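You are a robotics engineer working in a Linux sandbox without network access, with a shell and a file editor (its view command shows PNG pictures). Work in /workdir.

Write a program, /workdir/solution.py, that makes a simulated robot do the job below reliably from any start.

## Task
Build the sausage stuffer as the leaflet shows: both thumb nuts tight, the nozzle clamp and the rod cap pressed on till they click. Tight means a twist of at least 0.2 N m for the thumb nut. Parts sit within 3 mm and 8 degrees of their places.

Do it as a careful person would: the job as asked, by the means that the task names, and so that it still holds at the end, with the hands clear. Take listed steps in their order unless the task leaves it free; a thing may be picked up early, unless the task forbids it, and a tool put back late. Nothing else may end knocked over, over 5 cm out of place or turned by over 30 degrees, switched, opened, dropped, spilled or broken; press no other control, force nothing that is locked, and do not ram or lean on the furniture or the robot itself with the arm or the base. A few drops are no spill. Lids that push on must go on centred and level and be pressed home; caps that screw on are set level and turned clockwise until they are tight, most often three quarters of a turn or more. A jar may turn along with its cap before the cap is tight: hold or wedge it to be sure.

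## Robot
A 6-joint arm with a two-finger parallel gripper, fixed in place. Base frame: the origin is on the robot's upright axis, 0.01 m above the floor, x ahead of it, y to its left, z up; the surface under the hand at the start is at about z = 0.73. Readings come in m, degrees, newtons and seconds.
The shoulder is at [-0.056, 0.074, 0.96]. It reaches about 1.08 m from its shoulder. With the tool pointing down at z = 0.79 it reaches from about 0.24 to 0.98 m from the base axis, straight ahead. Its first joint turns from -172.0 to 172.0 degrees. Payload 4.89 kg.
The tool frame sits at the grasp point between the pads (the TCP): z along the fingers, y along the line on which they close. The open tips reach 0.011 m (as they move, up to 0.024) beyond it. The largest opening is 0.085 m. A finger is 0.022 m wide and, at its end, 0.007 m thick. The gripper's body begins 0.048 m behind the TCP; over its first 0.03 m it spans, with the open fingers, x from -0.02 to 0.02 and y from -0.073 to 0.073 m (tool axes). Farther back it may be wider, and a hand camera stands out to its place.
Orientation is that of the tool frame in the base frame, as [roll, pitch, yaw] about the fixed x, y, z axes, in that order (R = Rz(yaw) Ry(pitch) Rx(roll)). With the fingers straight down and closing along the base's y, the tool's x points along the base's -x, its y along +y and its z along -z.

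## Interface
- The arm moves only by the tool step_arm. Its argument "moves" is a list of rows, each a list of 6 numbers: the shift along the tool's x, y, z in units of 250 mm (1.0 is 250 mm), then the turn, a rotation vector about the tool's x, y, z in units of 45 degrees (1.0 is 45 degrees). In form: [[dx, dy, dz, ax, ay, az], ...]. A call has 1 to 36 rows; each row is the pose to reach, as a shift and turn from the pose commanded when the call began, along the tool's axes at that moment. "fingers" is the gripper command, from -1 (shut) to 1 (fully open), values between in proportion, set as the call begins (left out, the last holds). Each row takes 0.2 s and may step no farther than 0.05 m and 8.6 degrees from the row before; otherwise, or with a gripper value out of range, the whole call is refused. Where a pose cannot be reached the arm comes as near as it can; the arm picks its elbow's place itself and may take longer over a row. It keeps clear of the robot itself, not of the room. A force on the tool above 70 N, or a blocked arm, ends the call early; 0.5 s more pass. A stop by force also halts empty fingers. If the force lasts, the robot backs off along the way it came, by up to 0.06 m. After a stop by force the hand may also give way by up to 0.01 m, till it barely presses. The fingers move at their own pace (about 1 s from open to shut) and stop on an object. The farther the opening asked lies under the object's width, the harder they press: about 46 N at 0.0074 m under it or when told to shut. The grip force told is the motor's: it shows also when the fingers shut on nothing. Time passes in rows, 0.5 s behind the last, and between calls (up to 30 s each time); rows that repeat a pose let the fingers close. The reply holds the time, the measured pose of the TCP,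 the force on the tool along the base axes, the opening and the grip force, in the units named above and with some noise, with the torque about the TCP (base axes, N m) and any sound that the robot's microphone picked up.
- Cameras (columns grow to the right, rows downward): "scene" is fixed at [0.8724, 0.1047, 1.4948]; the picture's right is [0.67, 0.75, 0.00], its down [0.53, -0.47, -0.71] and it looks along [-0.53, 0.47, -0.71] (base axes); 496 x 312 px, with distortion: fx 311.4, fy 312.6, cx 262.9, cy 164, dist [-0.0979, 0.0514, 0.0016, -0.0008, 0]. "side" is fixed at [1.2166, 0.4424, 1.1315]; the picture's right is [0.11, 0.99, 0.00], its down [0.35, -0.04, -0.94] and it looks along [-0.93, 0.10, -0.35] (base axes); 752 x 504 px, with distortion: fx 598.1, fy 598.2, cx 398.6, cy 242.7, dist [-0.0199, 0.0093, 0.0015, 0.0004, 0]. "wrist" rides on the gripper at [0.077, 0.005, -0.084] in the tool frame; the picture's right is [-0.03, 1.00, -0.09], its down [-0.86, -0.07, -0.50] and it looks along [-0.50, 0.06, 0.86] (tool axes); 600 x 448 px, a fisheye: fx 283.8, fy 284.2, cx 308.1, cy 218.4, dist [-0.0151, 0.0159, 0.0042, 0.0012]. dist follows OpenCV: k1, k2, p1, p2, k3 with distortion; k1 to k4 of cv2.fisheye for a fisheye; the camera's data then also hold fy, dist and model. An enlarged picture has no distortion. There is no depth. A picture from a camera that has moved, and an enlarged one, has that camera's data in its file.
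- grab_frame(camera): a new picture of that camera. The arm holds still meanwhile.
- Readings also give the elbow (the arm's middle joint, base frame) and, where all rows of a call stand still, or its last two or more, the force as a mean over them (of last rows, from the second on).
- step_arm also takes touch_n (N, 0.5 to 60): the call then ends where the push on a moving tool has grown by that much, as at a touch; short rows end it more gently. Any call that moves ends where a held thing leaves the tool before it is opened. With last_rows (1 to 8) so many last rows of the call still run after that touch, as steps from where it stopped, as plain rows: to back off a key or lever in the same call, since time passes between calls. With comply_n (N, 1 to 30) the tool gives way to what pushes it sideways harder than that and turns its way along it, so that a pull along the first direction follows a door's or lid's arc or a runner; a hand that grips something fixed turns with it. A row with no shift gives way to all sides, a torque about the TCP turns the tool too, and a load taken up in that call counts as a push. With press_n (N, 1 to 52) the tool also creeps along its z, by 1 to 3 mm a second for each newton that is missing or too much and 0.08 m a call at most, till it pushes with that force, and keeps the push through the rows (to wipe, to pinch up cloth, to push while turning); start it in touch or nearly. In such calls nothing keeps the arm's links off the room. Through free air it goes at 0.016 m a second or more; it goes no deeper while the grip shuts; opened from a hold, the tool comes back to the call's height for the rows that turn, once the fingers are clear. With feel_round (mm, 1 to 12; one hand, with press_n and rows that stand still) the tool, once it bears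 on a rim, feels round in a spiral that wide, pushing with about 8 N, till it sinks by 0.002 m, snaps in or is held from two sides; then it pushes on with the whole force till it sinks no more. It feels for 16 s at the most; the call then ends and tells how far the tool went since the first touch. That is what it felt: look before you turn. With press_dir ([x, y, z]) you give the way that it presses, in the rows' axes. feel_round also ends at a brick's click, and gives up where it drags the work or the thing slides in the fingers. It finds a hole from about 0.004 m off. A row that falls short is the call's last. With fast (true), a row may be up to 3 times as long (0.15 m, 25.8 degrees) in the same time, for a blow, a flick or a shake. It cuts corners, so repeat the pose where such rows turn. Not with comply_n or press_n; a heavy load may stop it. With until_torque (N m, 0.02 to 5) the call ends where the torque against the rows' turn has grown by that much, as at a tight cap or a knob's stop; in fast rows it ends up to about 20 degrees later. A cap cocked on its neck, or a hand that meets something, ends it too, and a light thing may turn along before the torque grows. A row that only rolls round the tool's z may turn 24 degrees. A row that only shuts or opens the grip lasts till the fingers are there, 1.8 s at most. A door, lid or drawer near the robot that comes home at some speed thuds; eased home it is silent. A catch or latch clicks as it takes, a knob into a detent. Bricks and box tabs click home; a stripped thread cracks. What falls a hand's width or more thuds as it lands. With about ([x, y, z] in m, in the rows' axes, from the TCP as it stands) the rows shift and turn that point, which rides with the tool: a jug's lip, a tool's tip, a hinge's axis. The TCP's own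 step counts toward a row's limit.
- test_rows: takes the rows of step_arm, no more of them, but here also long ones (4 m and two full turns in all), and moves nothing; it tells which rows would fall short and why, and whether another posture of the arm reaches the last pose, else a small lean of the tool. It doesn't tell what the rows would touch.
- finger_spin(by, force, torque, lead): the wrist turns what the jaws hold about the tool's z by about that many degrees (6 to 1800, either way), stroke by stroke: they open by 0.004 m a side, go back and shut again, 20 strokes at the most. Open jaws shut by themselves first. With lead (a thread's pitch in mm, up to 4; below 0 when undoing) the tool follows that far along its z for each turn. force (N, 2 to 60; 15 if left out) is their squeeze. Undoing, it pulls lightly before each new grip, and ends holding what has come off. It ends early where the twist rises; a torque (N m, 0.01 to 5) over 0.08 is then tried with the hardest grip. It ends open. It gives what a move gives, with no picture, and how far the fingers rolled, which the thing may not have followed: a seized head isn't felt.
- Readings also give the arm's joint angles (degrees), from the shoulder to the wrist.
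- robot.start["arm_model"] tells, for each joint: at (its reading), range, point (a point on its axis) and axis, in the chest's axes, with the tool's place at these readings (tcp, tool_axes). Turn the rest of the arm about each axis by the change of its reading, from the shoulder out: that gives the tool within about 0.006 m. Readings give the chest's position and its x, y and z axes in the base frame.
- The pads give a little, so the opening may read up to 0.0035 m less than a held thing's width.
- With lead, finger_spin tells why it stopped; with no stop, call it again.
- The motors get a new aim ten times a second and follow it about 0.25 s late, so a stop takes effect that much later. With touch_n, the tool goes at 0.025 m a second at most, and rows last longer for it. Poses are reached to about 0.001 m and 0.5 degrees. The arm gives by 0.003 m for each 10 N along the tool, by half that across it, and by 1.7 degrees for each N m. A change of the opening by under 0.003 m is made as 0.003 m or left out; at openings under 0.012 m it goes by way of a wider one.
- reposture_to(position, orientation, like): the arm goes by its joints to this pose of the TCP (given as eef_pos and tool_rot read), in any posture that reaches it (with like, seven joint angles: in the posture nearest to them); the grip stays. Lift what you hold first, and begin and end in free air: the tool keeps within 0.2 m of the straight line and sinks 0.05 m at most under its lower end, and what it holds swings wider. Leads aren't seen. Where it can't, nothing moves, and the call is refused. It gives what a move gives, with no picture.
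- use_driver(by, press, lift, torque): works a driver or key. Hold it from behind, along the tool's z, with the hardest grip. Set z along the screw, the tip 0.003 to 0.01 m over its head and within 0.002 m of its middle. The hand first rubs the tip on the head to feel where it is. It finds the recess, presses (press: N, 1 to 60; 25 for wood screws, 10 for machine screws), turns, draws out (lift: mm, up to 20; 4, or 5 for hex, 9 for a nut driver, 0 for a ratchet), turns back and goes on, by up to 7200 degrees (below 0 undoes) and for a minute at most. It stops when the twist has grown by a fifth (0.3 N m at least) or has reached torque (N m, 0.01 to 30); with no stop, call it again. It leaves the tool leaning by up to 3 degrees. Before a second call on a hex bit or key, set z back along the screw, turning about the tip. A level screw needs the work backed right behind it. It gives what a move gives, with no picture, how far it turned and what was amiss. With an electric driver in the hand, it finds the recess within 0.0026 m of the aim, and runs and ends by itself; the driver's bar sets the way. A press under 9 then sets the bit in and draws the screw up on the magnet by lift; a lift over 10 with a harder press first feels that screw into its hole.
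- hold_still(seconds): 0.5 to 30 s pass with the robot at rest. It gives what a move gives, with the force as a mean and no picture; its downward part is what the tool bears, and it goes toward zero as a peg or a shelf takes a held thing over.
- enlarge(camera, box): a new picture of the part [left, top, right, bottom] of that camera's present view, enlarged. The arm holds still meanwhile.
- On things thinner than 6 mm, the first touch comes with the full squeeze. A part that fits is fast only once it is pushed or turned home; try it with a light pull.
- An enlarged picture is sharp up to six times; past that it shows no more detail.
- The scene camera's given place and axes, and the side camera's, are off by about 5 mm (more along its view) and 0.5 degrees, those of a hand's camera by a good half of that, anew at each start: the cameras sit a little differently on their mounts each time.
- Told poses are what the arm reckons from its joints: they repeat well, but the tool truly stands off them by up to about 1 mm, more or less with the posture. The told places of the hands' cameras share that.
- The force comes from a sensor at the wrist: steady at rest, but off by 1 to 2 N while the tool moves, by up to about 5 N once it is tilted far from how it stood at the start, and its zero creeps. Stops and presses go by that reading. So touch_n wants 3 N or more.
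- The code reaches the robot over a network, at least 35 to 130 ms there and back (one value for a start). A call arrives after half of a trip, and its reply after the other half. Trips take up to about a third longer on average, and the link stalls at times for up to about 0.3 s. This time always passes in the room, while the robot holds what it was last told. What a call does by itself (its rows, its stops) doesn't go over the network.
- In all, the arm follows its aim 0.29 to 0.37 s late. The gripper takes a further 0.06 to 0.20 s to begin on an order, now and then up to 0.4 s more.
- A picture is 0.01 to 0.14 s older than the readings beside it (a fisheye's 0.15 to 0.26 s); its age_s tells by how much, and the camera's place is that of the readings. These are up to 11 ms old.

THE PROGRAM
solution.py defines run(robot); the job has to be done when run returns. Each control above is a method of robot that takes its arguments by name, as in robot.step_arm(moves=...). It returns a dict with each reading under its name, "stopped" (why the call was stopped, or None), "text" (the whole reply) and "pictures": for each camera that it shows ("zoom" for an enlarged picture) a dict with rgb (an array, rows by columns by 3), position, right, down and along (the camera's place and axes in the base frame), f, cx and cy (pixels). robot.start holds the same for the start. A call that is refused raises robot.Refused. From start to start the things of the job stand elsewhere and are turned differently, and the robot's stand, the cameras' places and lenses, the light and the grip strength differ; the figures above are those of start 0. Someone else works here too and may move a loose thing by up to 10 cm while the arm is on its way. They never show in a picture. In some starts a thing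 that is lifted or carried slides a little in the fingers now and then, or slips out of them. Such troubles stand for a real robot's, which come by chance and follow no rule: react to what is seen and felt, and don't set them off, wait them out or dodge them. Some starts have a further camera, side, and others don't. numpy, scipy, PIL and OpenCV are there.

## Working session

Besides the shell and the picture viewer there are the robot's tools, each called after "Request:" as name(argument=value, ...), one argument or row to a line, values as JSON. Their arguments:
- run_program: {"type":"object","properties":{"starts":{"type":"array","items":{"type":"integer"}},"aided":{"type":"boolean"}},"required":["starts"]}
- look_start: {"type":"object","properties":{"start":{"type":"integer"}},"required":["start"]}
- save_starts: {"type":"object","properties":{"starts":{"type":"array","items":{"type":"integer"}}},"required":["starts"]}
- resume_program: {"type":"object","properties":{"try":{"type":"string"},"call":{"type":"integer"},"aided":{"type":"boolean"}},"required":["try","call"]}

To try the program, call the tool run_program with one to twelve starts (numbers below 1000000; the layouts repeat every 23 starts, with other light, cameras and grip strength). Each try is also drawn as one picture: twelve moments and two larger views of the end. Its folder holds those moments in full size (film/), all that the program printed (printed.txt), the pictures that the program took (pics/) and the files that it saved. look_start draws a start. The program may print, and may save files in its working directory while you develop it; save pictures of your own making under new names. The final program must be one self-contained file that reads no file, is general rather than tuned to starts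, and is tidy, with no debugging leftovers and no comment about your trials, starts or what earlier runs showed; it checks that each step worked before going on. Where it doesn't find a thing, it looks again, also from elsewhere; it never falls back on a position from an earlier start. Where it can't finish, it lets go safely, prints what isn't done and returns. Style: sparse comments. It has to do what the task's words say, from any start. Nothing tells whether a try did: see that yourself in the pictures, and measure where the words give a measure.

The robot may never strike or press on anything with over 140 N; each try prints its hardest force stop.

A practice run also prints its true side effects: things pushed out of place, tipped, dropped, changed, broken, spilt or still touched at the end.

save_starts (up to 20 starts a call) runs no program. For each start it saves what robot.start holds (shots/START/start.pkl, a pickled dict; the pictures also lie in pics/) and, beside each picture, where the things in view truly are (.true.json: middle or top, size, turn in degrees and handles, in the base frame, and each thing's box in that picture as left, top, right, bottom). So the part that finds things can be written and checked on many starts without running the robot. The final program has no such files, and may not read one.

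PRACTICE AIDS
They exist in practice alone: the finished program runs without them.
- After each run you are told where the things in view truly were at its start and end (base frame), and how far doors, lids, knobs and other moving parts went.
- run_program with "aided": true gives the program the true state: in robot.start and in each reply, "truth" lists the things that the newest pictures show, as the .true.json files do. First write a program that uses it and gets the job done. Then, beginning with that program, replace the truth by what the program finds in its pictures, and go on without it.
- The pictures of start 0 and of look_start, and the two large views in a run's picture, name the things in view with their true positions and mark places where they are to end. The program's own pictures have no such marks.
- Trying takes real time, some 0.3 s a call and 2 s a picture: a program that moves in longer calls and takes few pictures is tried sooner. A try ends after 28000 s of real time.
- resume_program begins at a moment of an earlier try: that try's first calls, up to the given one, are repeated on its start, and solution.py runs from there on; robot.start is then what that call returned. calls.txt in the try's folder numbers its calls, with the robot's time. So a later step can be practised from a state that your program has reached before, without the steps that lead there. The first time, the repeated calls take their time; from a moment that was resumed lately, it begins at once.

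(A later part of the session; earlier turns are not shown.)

```bash
cd /workdir && ls -la . src runs && wc -l src/*.py *.py
```

```text
.:
total 70824
drwxr-xr-x  8 agent agent     4096 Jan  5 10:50 .
drwxr-xr-x 22 root  root      4096 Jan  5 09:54 ..
-rw-r--r--  1 agent agent     2238 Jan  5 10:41 ba.py
-rw-r--r--  1 agent agent      135 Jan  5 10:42 build.py
-rw-r--r--  1 agent agent     3148 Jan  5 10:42 dev.py
-rw-r--r--  1 agent agent     3044 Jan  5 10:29 ex_base.py
-rw-r--r--  1 agent agent     1650 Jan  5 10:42 m_base.py
-rw-r--r--  1 agent agent     3214 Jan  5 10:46 m_parts.py
-rw-r--r--  1 agent agent      800 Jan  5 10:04 mont.py
-rw-r--r--  1 agent agent      278 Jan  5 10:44 mount0.pkl
drwxr-xr-x  2 agent agent     4096 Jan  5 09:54 pics
drwxr-xr-x 15 agent agent     4096 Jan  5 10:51 runs
drwxr-xr-x 26 agent agent     4096 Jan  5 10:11 shots
-rw-r--r--  1 agent agent    35175 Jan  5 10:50 solution.py
drwxr-xr-x  2 agent agent     4096 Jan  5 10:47 src
drwxr-xr-x  3 agent agent     4096 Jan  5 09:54 start0
-rw-r--r--  1 agent agent      683 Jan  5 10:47 t.py
-rw-r--r--  1 agent agent      281 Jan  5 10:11 truth.py
drwxr-xr-x  2 agent agent     4096 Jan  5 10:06 v
-rw-r--r--  1 agent agent 72402129 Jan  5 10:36 views0.pkl
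-rw-r--r--  1 agent agent     3148 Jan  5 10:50 x_survey.py

runs:
total 60
drwxr-xr-x 15 agent agent 4096 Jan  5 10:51 .
drwxr-xr-x  8 agent agent 4096 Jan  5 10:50 ..
drwxr-xr-x  4 agent agent 4096 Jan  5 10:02 002_start0
drwxr-xr-x  4 agent agent 4096 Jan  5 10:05 003_start0
drwxr-xr-x  4 agent agent 4096 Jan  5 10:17 005_start0
drwxr-xr-x  4 agent agent 4096 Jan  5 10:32 006_start0
drwxr-xr-x  4 agent agent 4096 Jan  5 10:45 007_start0
drwxr-xr-x  4 agent agent 4096 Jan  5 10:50 008_start0
drwxr-xr-x  4 agent agent 4096 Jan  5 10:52 009_start1
drwxr-xr-x  4 agent agent 4096 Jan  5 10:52 009_start2
drwxr-xr-x  4 agent agent 4096 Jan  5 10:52 009_start3
drwxr-xr-x  4 agent agent 4096 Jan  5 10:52 009_start4
drwxr-xr-x  4 agent agent 4096 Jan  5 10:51 009_start5
drwxr-xr-x  4 agent agent 4096 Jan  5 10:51 009_start6
drwxr-xr-x  4 agent agent 4096 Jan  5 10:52 009_start7

src:
total 44
drwxr-xr-x 2 agent agent  4096 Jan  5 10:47 .
drwxr-xr-x 8 agent agent  4096 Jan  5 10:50 ..
-rw-r--r-- 1 agent agent 10559 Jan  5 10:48 10_geometry.py
-rw-r--r-- 1 agent agent  2255 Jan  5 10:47 20_kit.py
-rw-r--r-- 1 agent agent 11291 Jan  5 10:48 30_vision.py
-rw-r--r-- 1 agent agent  7922 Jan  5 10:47 40_arm.py
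  268 src/10_geometry.py
   48 src/20_kit.py
  230 src/30_vision.py
  178 src/40_arm.py
   33 ba.py
    3 build.py
   47 dev.py
   56 ex_base.py
   22 m_base.py
   44 m_parts.py
   14 mont.py
  779 solution.py
   10 t.py
    8 truth.py
   55 x_survey.py
 1795 total
```

```bash
cd /workdir && cat src/10_geometry.py src/20_kit.py
```

```text
"""Builds the sausage stuffer. Lengths are in mm, angles in degrees, forces in N."""
from itertools import product

import cv2
import numpy as np
from scipy.spatial.transform import Rotation

X, Y, Z = np.eye(3)
LIFT = 0.08
norm = np.linalg.norm


# ---------------------------------------------------------------- geometry

def unit(v):
    v = np.asarray(v, float)
    return v / (norm(v, axis=-1, keepdims=True) + 1e-12)


def spin(vector):
    """Rotation matrix of a rotation vector in radians."""
    return cv2.Rodrigues(np.asarray(vector, float))[0]


def turn(axis, degrees):
    return spin(unit(axis) * np.radians(degrees))


def turn_vector(R):
    return Rotation.from_matrix(R).as_rotvec(degrees=True)


def angle(a, b):
    return np.degrees(np.arccos(np.clip(unit(a) @ unit(b), -1, 1)))


def swing(a, b):
    """The least rotation that takes direction a to direction b."""
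    axis = np.cross(a, b)
    if norm(axis) < 1e-9:
        axis = np.cross(a, X if abs(a[0]) < 0.9 else Y)
    return turn(axis, angle(a, b))


def heading(v):
    return np.degrees(np.arctan2(v[1], v[0]))


def spread(a, b, step):
    """Points at the middles of equal pieces of the line from a to b."""
    n = max(1, int(round(norm(b - a) / step)))
    return a + ((np.arange(n) + 0.5) / n)[:, None] * (b - a)


def spokes(radius, step):
    a = np.linspace(0, 2 * np.pi, max(10, int(2 * np.pi * radius / step)), endpoint=False)
    return np.stack([np.cos(a), np.sin(a), 0 * a], 1)


class Pose:
    def __init__(self, p=(0, 0, 0), R=None):
        self.p = np.array(p, float)
        self.R = np.eye(3) if R is None else R

    def __matmul__(self, other):
        if isinstance(other, Pose):
            return Pose(self.p + self.R @ other.p, self.R @ other.R)
        return np.asarray(other, float) @ self.R.T + self.p

    def __add__(self, shift):
        return Pose(self.p + shift, self.R)

    @property
    def inv(self):
        return Pose(-self.p @ self.R, self.R.T)

    @property
    def axis(self):
        return self.R[:, 2]

    def turned(self, R, about):
        return Pose(about + R @ (self.p - about), R @ self.R)

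    def toward(self, other, share):
        rotation = np.radians(turn_vector(self.R.T @ other.R))
        return Pose(self.p + share * (other.p - self.p), self.R @ spin(share * rotation))

    def gap(self, other):
        return norm(other.p - self.p), norm(turn_vector(self.R.T @ other.R))


class Lathe:
    """Solid of revolution; corners (r, z[, chamfer]) run counter-clockwise."""

    def __init__(self, corners, x=0, y=0):
        self.at = Pose([x, y, 0])
        plain = np.array([c[:2] for c in corners], float)
        cut = []
        for i, c in enumerate(corners):
            if len(c) == 2:
                cut.append(plain[i])
            else:
                cut += [plain[i] + c[2] * unit(plain[j % len(plain)] - plain[i]) for j in (i - 1, i + 1)]
        self.plain, self.cut = plain, np.array(cut)

    def outline(self, eye, step, fine):
        """Edge points, their tangents, small steps off the surface, and which lie on the silhouette."""
        v = self.cut if fine else self.plain
        d = unit(np.roll(v, -1, 0) - v)
        normals = np.stack([d[:, 1], -d[:, 0]], 1)
        far, bearing = np.hypot(eye[0], eye[1]), np.arctan2(eye[1], eye[0])
        for i, (r, z) in enumerate(v):
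            if r <= 0:
                continue
            out = spokes(r, step)
            sight = np.stack([out @ eye - r, np.full(len(out), eye[2] - z)], 1)
            before, after = sight @ normals[i - 1] > 0, sight @ normals[i] > 0
            seen = before | after
            out, mid = out[seen], LIFT * unit(normals[i - 1] + normals[i])
            yield r * out + z * Z, out[:, [1, 0, 2]] * [-1, 1, 0], mid[0] * out + mid[1] * Z, (before ^ after)[seen]
            (nr, nz), (r2, z2) = normals[i], v[(i + 1) % len(v)]
            offset = nr * r - nz * (eye[2] - z)
            if nr > 0.3 and z2 - z > 1.5 and abs(offset) < nr * far:
                for a in bearing + np.arccos(offset / (nr * far)) * np.array([-1, 1]):
                    out = np.array([np.cos(a), np.sin(a), 0])
                    P = spread(r * out + z * Z, r2 * out + z2 * Z, step / max(0.2, far / norm(eye - z * Z)))
                    ones = np.ones((len(P), 1))
                    yield P, ones * (d[i, 0] * out + d[i, 1] * Z), ones * LIFT * out, ones[:, 0] > 0

    def blocks(self, P, D, fine=False):
        """Which of the lines from P to P + D cross the surface."""
        a = self.cut if fine else self.plain
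        b = np.roll(a, -1, 0)
        flat = np.abs(a[:, 1] - b[:, 1]) < 1e-6
        side = ~flat & (a[:, 0] + b[:, 0] > 0)
        pp, pd, dd = ((u[:, :2] * w[:, :2]).sum(1)[:, None] for u, w in ((P, P), (P, D), (D, D)))
        pz, dz = P[:, 2:], D[:, 2:] + 1e-9
        t = (a[flat, 1] - pz) / dz
        r2 = pp + t * (2 * pd + t * dd)
        hit = ((t > 0) & (t < 1) & ((r2 - a[flat, 0] ** 2) * (r2 - b[flat, 0] ** 2) < 0)).any(1)
        a, b = a[side], b[side]
        k = (b[:, 0] - a[:, 0]) / (b[:, 1] - a[:, 1])
        r0, r1 = a[:, 0] + k * (pz - a[:, 1]), k * dz
        qa, qb = dd - r1 * r1 + 1e-9, pd - r0 * r1
        disc = qb * qb - qa * (pp - r0 * r0)
        root = np.sqrt(np.maximum(disc, 0))
        for t in ((-qb - root) / qa, (-qb + root) / qa):
            z = pz + t * dz
            hit |= ((disc > 0) & (t > 0) & (t < 1) & ((z - a[:, 1]) * (z - b[:, 1]) < 0)).any(1)
        return hit

    def skin(self, step):
        """Surface points and their normals."""
        for a, b in zip(self.plain, np.roll(self.plain, -1, 0)):
            d = unit(b - a)
            for r, z in spread(a, b, step) if a[0] + b[0] > 0 else ():
                out = spokes(r, step)
                yield r * out + z * Z, d[1] * out - d[0] * Z

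    def corners(self):
        (r, top), bottom = self.plain.max(0), self.plain[:, 1].min()
        return np.array([[-r, -r, bottom], [r, r, top]])

    def rims(self, step):
        return [r * spokes(r, step) + z * Z for r, z in self.plain if r > 0]


class Block:
    """Box with rounded edges and upright holes (x, radius) along its middle line."""

    def __init__(self, xs, ys, zs, rounding=0.0, holes=(), at=None):
        self.at = at or Pose()
        self.lo, self.hi = np.sort(np.array([xs, ys, zs], float)).T
        self.rounding, self.holes = rounding, holes

    def edges(self):
        for k in range(3):
            i, j = (k + 1) % 3, (k + 2) % 3
            for si in (-1, 1):
                for sj in (-1, 1):
                    m, n, t = si * np.eye(3)[i], sj * np.eye(3)[j], np.eye(3)[k]
                    mid, half = (self.lo + self.hi) / 2, (self.hi - self.lo) / 2
                    yield mid + half * (m + n - t), mid + half * (m + n + t), m, n

    def outline(self, eye, step, fine):
        for a, b, m, n in self.edges():
            first, second = (eye - a) @ m > 0, (eye - a) @ n > 0
            if first or second:
                t = unit(b - a)
                P = spread(a, b, step / max(0.2, np.sqrt(1 - (t @ unit(eye - a)) ** 2)))
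                ones = np.ones((len(P), 1))
                out = unit(np.cross(t, eye - a) if first != second else m + n)
                inset = self.rounding * (m + n - out * np.sign(out @ (m + n)))
                yield P - inset, ones * t, ones * (inset + LIFT * (m + n)), np.full(len(P), first != second)
        for z, up in ((self.lo[2], -1), (self.hi[2], 1)):
            for x, r in self.holes if (eye[2] - z) * up > 0 else ():
                out = spokes(r, step)
                yield r * out + [x, 0, z], out[:, [1, 0, 2]] * [-1, 1, 0], 0 * out + LIFT * up * Z, out[:, 2] == 0

    def blocks(self, P, D, fine=False):
        a, b = (self.lo - P) / (D + 1e-9), (self.hi - P) / (D + 1e-9)
        near, far = np.minimum(a, b).max(1), np.maximum(a, b).min(1)
        return (near < far) & (far > 0) & (near < 1)

    def skin(self, step):
        for k in range(3):
            i, j = (k + 1) % 3, (k + 2) % 3
            u, v = np.meshgrid(*(spread(self.lo[[m]], self.hi[[m]], step) for m in (i, j)))
            for level, sign in ((self.lo[k], -1), (self.hi[k], 1)):
                P = np.zeros((u.size, 3))
                P[:, i], P[:, j], P[:, k] = u.ravel(), v.ravel(), level
                for x, r in self.holes:
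                    P = P[np.hypot(P[:, 0] - x, P[:, 1]) > r]
                yield P, 0 * P + sign * np.eye(3)[k]

    def corners(self):
        return np.array(list(product(*zip(self.lo, self.hi))))

    def rims(self, step):
        return [np.linspace(a, b, int(norm(b - a) / step) + 2) for a, b, _, _ in self.edges()]

    def distance(self, P):
        q = np.maximum(self.lo - P, P - self.hi)
        return norm(np.maximum(q, 0), axis=1) + np.minimum(q.max(1), 0)


class Body:
    """Solids at a pose and a scale."""

    def __init__(self, solids, pose, scale=1.0):
        self.solids, self.pose, self.scale = solids, pose, scale
        box = np.concatenate([s.at @ s.corners() for s in solids])
        self.size = scale * np.ptp(box, axis=0)
        self.middle, self.extent = self.world((box.min(0) + box.max(0)) / 2), np.hypot(*self.size[::2]) / 2

    def moved(self, pose):
        return Body(self.solids, pose, self.scale)

    def local(self, P):
        return (self.pose.inv @ P) / self.scale

    def world(self, P):
        return self.pose @ (np.asarray(P, float) * self.scale)

    def hides(self, P, eye, fine=False):
        P, eye = self.local(P), self.local(eye)
        hidden = np.zeros(len(P), bool)
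        for s in self.solids:
            hidden |= s.blocks(s.at.inv @ P, (eye - P) @ s.at.R, fine)
        return hidden

    def outline(self, eye, step, fine=True):
        pieces = [(s.at @ P, T @ s.at.R.T, N @ s.at.R.T, rim) for s in self.solids
                  for P, T, N, rim in s.outline(s.at.inv @ self.local(eye), step, fine)]
        P, T, N, rim = (np.concatenate(c) for c in zip(*pieces))
        seen = ~self.hides(self.world(P + N), eye, fine)
        return self.world(P[seen]), T[seen] @ self.pose.R.T, rim[seen]

    def skin(self, step):
        pieces = [(s.at @ P, N @ s.at.R.T) for s in self.solids for P, N in s.skin(step)]
        P, N = (np.concatenate(c) for c in zip(*pieces))
        return self.world(P), N @ self.pose.R.T

    def rims(self, step=2.0):
        return self.world(np.concatenate([s.at @ P for s in self.solids for P in s.rims(step)]))

    def cloud(self, step=4.0):
        return np.concatenate([self.rims(step / 2), self.skin(step)[0]])


# ---------------------------------------------------------------- the kit, at nominal size

def ring(bore, radius, height, lead=1.2):
    return [Lathe([(bore, 0, lead), (radius, 0, 0.4), (radius, height, 0.4), (bore, height, lead)])]


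def post(radius, z0, z1, chamfer, x=0, y=0):
    return Lathe([(0, z0), (radius, z0), (radius, z1, chamfer), (0, z1)], x, y)


def nozzle(radius):
    return [Lathe([(radius - 3, 0, 1), (16, 0, 0.3), (16, 5, 0.3), (radius, 5), (radius, 80, 0.3),
                   (radius - 3, 80, 0.3)])]


def flanged(bore, lower, step, upper, height):
    shoulder = [(lower, step), (upper, step, 0.4)] if upper > lower else [(lower, step, 0.4), (upper, step)]
    return [Lathe([(bore, 0, 1.2), (lower, 0, 0.4), *shoulder, (upper, height, 0.4), (bore, height, 1.2)])]


SHAPES = {
    "white nozzle": nozzle(11),
    "blue nozzle": nozzle(14),
    "yellow nozzle": nozzle(8),
    "clamp": [Block((-27, 27), (-9, 9), (0, 13), 0.3, ((-19, 3.8), (19, 3.8)))],
    "gasket": ring(39.4, 46, 6),
    "piston": [Lathe([(0, 0), (37.5, 0, 0.4), (37.5, 8, 0.4), (27, 8), (27, 16, 0.4), (6, 16), (6, 135, 0.6),
                      (4, 135), (4, 163, 0.8), (0, 163)])],
    "seal": ring(28.2, 38.4, 8),
    "disc": flanged(6.75, 36, 4, 13, 18),
    "barrel": ring(39.4, 42.6, 95),
    "sleeve": ring(4.65, 9.5, 74.5),
    "yoke": [Block((-88, 88), (-18, 18), (0, 12), 0.3, ((-72, 4.8), (0, 10.7), (72, 4.8)))],
    "bush": flanged(6.75, 10, 11, 16, 21),
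    "washer": ring(4.55, 11, 3, 0.8),
    "nut": flanged(4.3, 9, 5, 14.8, 17),
    "buffer": ring(6.8, 14, 14),
    "palm grip": ring(4.5, 28, 18),
    "cap": [Lathe([(4.3, 0), (10, 0), (10, 11.5), (9, 14.7), (4.5, 18), (0, 18), (0, 11), (4.3, 11)])],
}
BASE = [Block((-105, 105), (-105, 65), (0, 12), 2), post(47, 12, 46, 0.3), post(38.4, 46, 61, 1.2),
        post(10, 61, 65, 1), Block((-16, 16), (-57.7, -42), (12, 44), 1), Block((-8, 8), (-103, -97), (12, 17), 0.5),
        post(9.7, 12, 30, 0.8, 78, -75), post(4.1, 12, 30, 0.8, -78, -75)]
for side in (-1, 1):
    BASE += [Lathe([(0, 12), (13, 12), (9.4, 72), (0, 72)], 72 * side), post(4, 72, 179, 1, 72 * side),
             Block((12 * side, 26 * side), (-73.7, -65), (12, 46), 1), post(3, 46, 55, 0.8, 19 * side, -69.4)]
```

```bash
cd /workdir && cat src/30_vision.py
```

```text
# ---------------------------------------------------------------- pictures

class View:
    """A picture with its camera; `mount` corrects the camera's told pose."""

    def __init__(self, data, mount=None, screens=()):
        self.data, self.rgb, self.screens = data, data["rgb"], list(screens)
        u, _, vt = np.linalg.svd(np.column_stack([data["right"], data["down"], data["along"]]))
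        self.told = Pose(1000 * np.asarray(data["position"]), u @ vt)
        self.pose = self.told @ (mount or Pose())
        self.focus = np.array([data["f"], data.get("fy", data["f"])])
        self.centre = np.array([data["cx"], data["cy"]]) - 0.5
        self.size = np.array(self.rgb.shape[1::-1])
        self.maps = {}

    def project(self, P):
        x, y, z = np.moveaxis(self.pose.inv @ P, -1, 0)
        k, model = self.data.get("dist"), self.data.get("model")
        if model == "fisheye":
            r = np.hypot(x, y) + 1e-9
            t = np.arctan2(r, z)
            t = t * (1 + k[0] * t ** 2 + k[1] * t ** 4 + k[2] * t ** 6 + k[3] * t ** 8)
            u, v = x / r * t, y / r * t
        else:
            u, v = x / np.maximum(z, 1e-3), y / np.maximum(z, 1e-3)
            if k is not None:
                r2 = np.minimum(u * u + v * v, 2)
                g = 1 + k[0] * r2 + k[1] * r2 ** 2 + k[4] * r2 ** 3
                u, v = (u * g + 2 * k[2] * u * v + k[3] * (r2 + 2 * u * u),
                        v * g + 2 * k[3] * u * v + k[2] * (r2 + 2 * v * v))
        return np.stack([u, v], -1) * self.focus + self.centre

    def inside(self, uv, margin=0):
        return ((uv >= margin) & (uv <= self.size - 1 - margin)).all(-1)

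    def sees(self, P, others=()):
        seen = self.inside(self.project(P), 3)
        for body in self.screens + list(others):
            if seen.any():
                seen[seen] = ~body.hides(P[seen], self.pose.p)
        return seen

    def grain(self, p):
        """Millimetres per pixel at a point."""
        across = unit(np.cross(p - self.pose.p, self.pose.R[:, 1]))
        return 1 / max(norm(self.project(p + across) - self.project(p)), 1e-3)

    def sample(self, uv):
        uv = uv.astype(np.float32)
        return cv2.remap(self.rgb, uv[..., 0], uv[..., 1], cv2.INTER_LINEAR,
                         borderMode=cv2.BORDER_REPLICATE).astype(np.float32)

    def edge_maps(self, slack):
        """For eight directions: the strongest edge of that direction within `slack` pixels."""
        if "edges" not in self.maps:
            image = cv2.GaussianBlur(self.rgb.astype(np.float32), (0, 0), 0.8)
            gx, gy = (hue_weighted(cv2.Sobel(image, -1, *d) / 4, image) for d in ((1, 0), (0, 1)))
            xx, yy, xy = (gx * gx).sum(2), (gy * gy).sum(2), (gx * gy).sum(2)
            power = np.sqrt(np.hypot(xx - yy, 2 * xy))
            power = np.maximum(power - 0.8 * cv2.blur(np.minimum(power, 0.15), (9, 9)), 0)
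            self.maps["edges"] = ((255 * edge_strength(1.4 * power)).astype(np.uint8),
                                  (np.arctan2(2 * xy, xx - yy) / np.pi * 64 % 128).astype(np.uint8))
        if slack not in self.maps:
            strength, direction = self.maps["edges"]
            kernel = cv2.getStructuringElement(cv2.MORPH_ELLIPSE, (2 * slack + 1,) * 2)
            off = np.abs((np.arange(129) + 0.5 - 16 * np.arange(8)[:, None] + 64) % 128 - 64)
            shares = np.clip(2.2 - off / 8, 0, 1).astype(np.float32)
            near = (cv2.dilate((strength * share[direction]).astype(np.uint8), kernel) for share in shares)
            self.maps[slack] = np.stack([cv2.blur(m, (slack | 1,) * 2)[::2, ::2] for m in near])
        return self.maps[slack]

    def colour_map(self, colour):
        if colour not in self.maps:
            small = cv2.blur(self.rgb, (3, 3))[::2, ::2]
            self.maps[colour] = (255 * looks(colour, small)).astype(np.uint8)[None]
        return self.maps[colour]

    def gather(self, maps, layers, P, shifts):
        """Sum of half-size maps under the points P, and how many were in the picture, for each shift."""
        K = np.array([[self.focus[0], 0, self.centre[0] + 1], [0, self.focus[1], self.centre[1] + 1], [0, 0, 2]])
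        a, b = ((self.pose.inv @ P) @ K.T).astype(np.float32), (shifts @ self.pose.R @ K.T).astype(np.float32)
        depth = a[:, 2, None] + b[:, 2]
        u, v = (((a[:, k, None] + b[:, k]) / depth).astype(np.int32) for k in (0, 1))
        _, rows, columns = maps.shape
        inside = (u >= 0) & (u < columns) & (v >= 0) & (v < rows)
        index = (v * columns + u) * inside
        if "open" not in self.maps:
            mask = np.ones((rows, columns), np.uint8)
            for body in self.screens:
                for solid in body.solids:
                    corners = self.project(body.world(solid.at @ solid.corners())) / 2
                    cv2.fillConvexPoly(mask, cv2.convexHull(np.clip(corners, -9999, 9999).astype(np.int32)), 0)
            self.maps["open"] = mask.ravel() > 0
        inside &= self.maps["open"][index]
        return (maps.ravel()[index + (layers * rows * columns)[:, None]] * inside).sum(0) / 255, inside.sum(0)


def hue_weighted(change, level):
    """A relative colour change; hue counts for more than brightness, which shadows alter."""
    change = change / (level + 30)
    grey = change.mean(-1, keepdims=True)
    return 0.58 * grey + 1.4 * (change - grey)


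def edge_strength(contrast):
    return contrast ** 2 / (contrast ** 2 + 0.1 ** 2)


def ramp(x, zero, one):
    return np.clip((x - zero) / (one - zero), 0, 1)


def looks(colour, rgb):
    r, g, b = np.moveaxis(rgb.astype(np.float32), -1, 0)
    return ramp((r - np.maximum(g, b)) / (r + 15), 0.35, 0.65)


def match_edges(view, P, T, reach):
    """Looks for an edge across each outline point: direction, offset in mm, and strength."""
    across = unit(np.cross(P - view.pose.p, T))
    uv = view.project(P)
    tangent = unit(view.project(P + 0.1 * T) - uv)
    normal = tangent[:, ::-1] * [-1, 1]
    per_mm = ((view.project(P + 0.1 * across) - uv) * normal).sum(1) * 10
    pixels = reach * np.median(np.abs(per_mm))
    stride = max(1.0, pixels / 20)
    count = int(np.ceil(pixels / stride)) + 3
    steps = np.arange(-count, count + 1) * stride
    line = uv[:, None] + steps[:, None] * normal[:, None]
    strips = view.sample(np.concatenate([line + k * tangent[:, None] for k in (-3, -1.5, 0, 1.5, 3)], 1))
    profile = strips.reshape(len(P), 5, -1, 3).mean(1)
    change = profile[:, 2:] - profile[:, :-2]
    sharp = norm(change, axis=2)
    contrast = norm(hue_weighted(change, (profile[:, 2:] + profile[:, :-2]) / 2), axis=2)[:, 1:-1]
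    left, mid, right = sharp[:, :-2], sharp[:, 1:-1], sharp[:, 2:]
    peak = (mid >= left) & (mid > right)
    offset = (steps[2:-2] + stride * 0.5 * (right - left) / np.maximum(2 * mid - left - right, 1e-6)) / per_mm[:, None]
    strength = np.where(peak, edge_strength(contrast), 0)
    merit = strength * np.exp(-0.5 * np.minimum(offset / (0.6 * reach), 9) ** 2)
    best = np.arange(len(P)), merit.argmax(1)
    return across, np.clip(offset[best], -3 * reach, 3 * reach), strength[best]


def edge_evidence(body, view, reach, others):
    """Visible outline points with the edges found across them, or None."""
    grain = view.grain(body.pose.p)
    P, T, rim = body.outline(view.pose.p, max(3 * grain, body.extent / 30), fine=reach < 1.5 and grain < 0.35)
    seen = view.sees(P, others)
    if seen.sum() < 8:
        return None
    reach = max(reach, 1.5 * grain)
    across, offset, strength = match_edges(view, P[seen], T[seen], reach)
    return P[seen], across, offset, strength, np.where(rim[seen], 1, 0.5), grain, reach


def fit(body, views, reaches=(3, 2, 1.2, 0.7, 0.5), others=(), shift=10.0, tilt=20.0, yaw=20.0, grow=0.0,
        mount=None):
    """Moves a body onto its edges in the views.

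    shift, tilt, yaw and grow say how far it may be off. With `mount`, the
    camera's seat on its bracket is found too, and returned beside the body.
    """
    free = mount is not None
    doubt = np.array([*np.broadcast_to(shift, 3), *np.radians([tilt, tilt, yaw]), grow,
                      *[4 * free] * 3, *[0.01 * free] * 3, *[0.15] * (3 * len(views))]) + 1e-7
    total = np.zeros(len(doubt))
    for reach in reaches:
        A, b = np.diag(doubt ** -2), -total / doubt ** 2
        pivot = body.middle
        for i, view in enumerate(views):
            own = np.r_[:13, 13 + 3 * i:16 + 3 * i]
            if free:
                view.pose = view.told @ mount
            evidence = edge_evidence(body.moved(body.pose + total[own[13:]]), view, reach, others)
            if evidence is None:
                continue
            P, g, offset, strength, worth, grain, within = evidence
            J = np.column_stack([g, np.cross(P - pivot, g), ((P - body.pose.p) * g).sum(1), -g @ view.pose.R,
                                 -np.cross(P - view.pose.p, g) @ view.pose.R, g])
            w = strength * worth / (1 + (2.5 * offset / within) ** 2) / (0.1 + grain ** 2 + (0.5 * reach) ** 2)
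            A[np.ix_(own, own)] += J.T @ (J * w[:, None])
            b[own] += J.T @ (w * offset)
        x = np.linalg.solve(A, b)
        total += x
        body = Body(body.solids, body.pose.turned(spin(x[3:6]), pivot) + x[:3], body.scale * (1 + x[6]))
        if free:
            mount = mount @ Pose(x[7:10], spin(x[10:13]))
    return (body, mount) if free else body


def support(body, views, others=()):
    """The share of a body's outline that lies on sharp edges."""
    found = total = 0
    for view in views:
        evidence = edge_evidence(body, view, 0.6, others)
        if evidence is not None:
            _, _, offset, strength, worth, grain, _ = evidence
            found += (worth * strength * np.exp(-0.5 * offset ** 2 / (0.06 + 0.6 * grain ** 2))).sum()
            total += worth.sum()
    return found / (total + 3)


def facing(body, eye, count):
    """About `count` surface points that the eye sees."""
    P, N = body.skin(body.extent / 6)
    share = np.maximum((unit(eye - P) * N).sum(1) - 0.2, 0) * ~body.hides(P + LIFT * N, eye)
    return P[np.searchsorted(np.cumsum(share), (np.arange(count) + 0.5) / count * share.sum())]


def scan(body, colour, views, shifts, slack):
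    """How well a body suits the views at each of many shifts."""
    edges, tints = np.zeros((2, 2, len(shifts)))
    for view in views:
        if not view.inside(view.project(body.middle + shifts[::7])).any():
            continue
        P, T, _ = body.outline(view.pose.p, body.extent / 5, fine=False)
        du, dv = (view.project(P + T) - view.project(P)).T
        layers = np.round(np.arctan2(du, -dv) / np.pi * 8).astype(int) % 8
        pixels = min((2, 3, 5, 8, 13), key=lambda n: abs(n - slack / view.grain(body.middle)))
        edges += np.divide(view.gather(view.edge_maps(pixels), layers, P, shifts), len(P))
        P = facing(body, view.pose.p, 16)
        tints += np.divide(view.gather(view.colour_map(colour), np.zeros(len(P), int), P, shifts), len(P))
    return edges[0] / (edges[1] + 0.3) * (0.3 + 0.7 * tints[0] / (tints[1] + 0.1))


def grid(half, step):
    u, v = np.meshgrid(*[np.arange(-half, half + 0.01, step)] * 2)
    return np.column_stack([u.ravel(), v.ravel(), 0 * u.ravel()])
```

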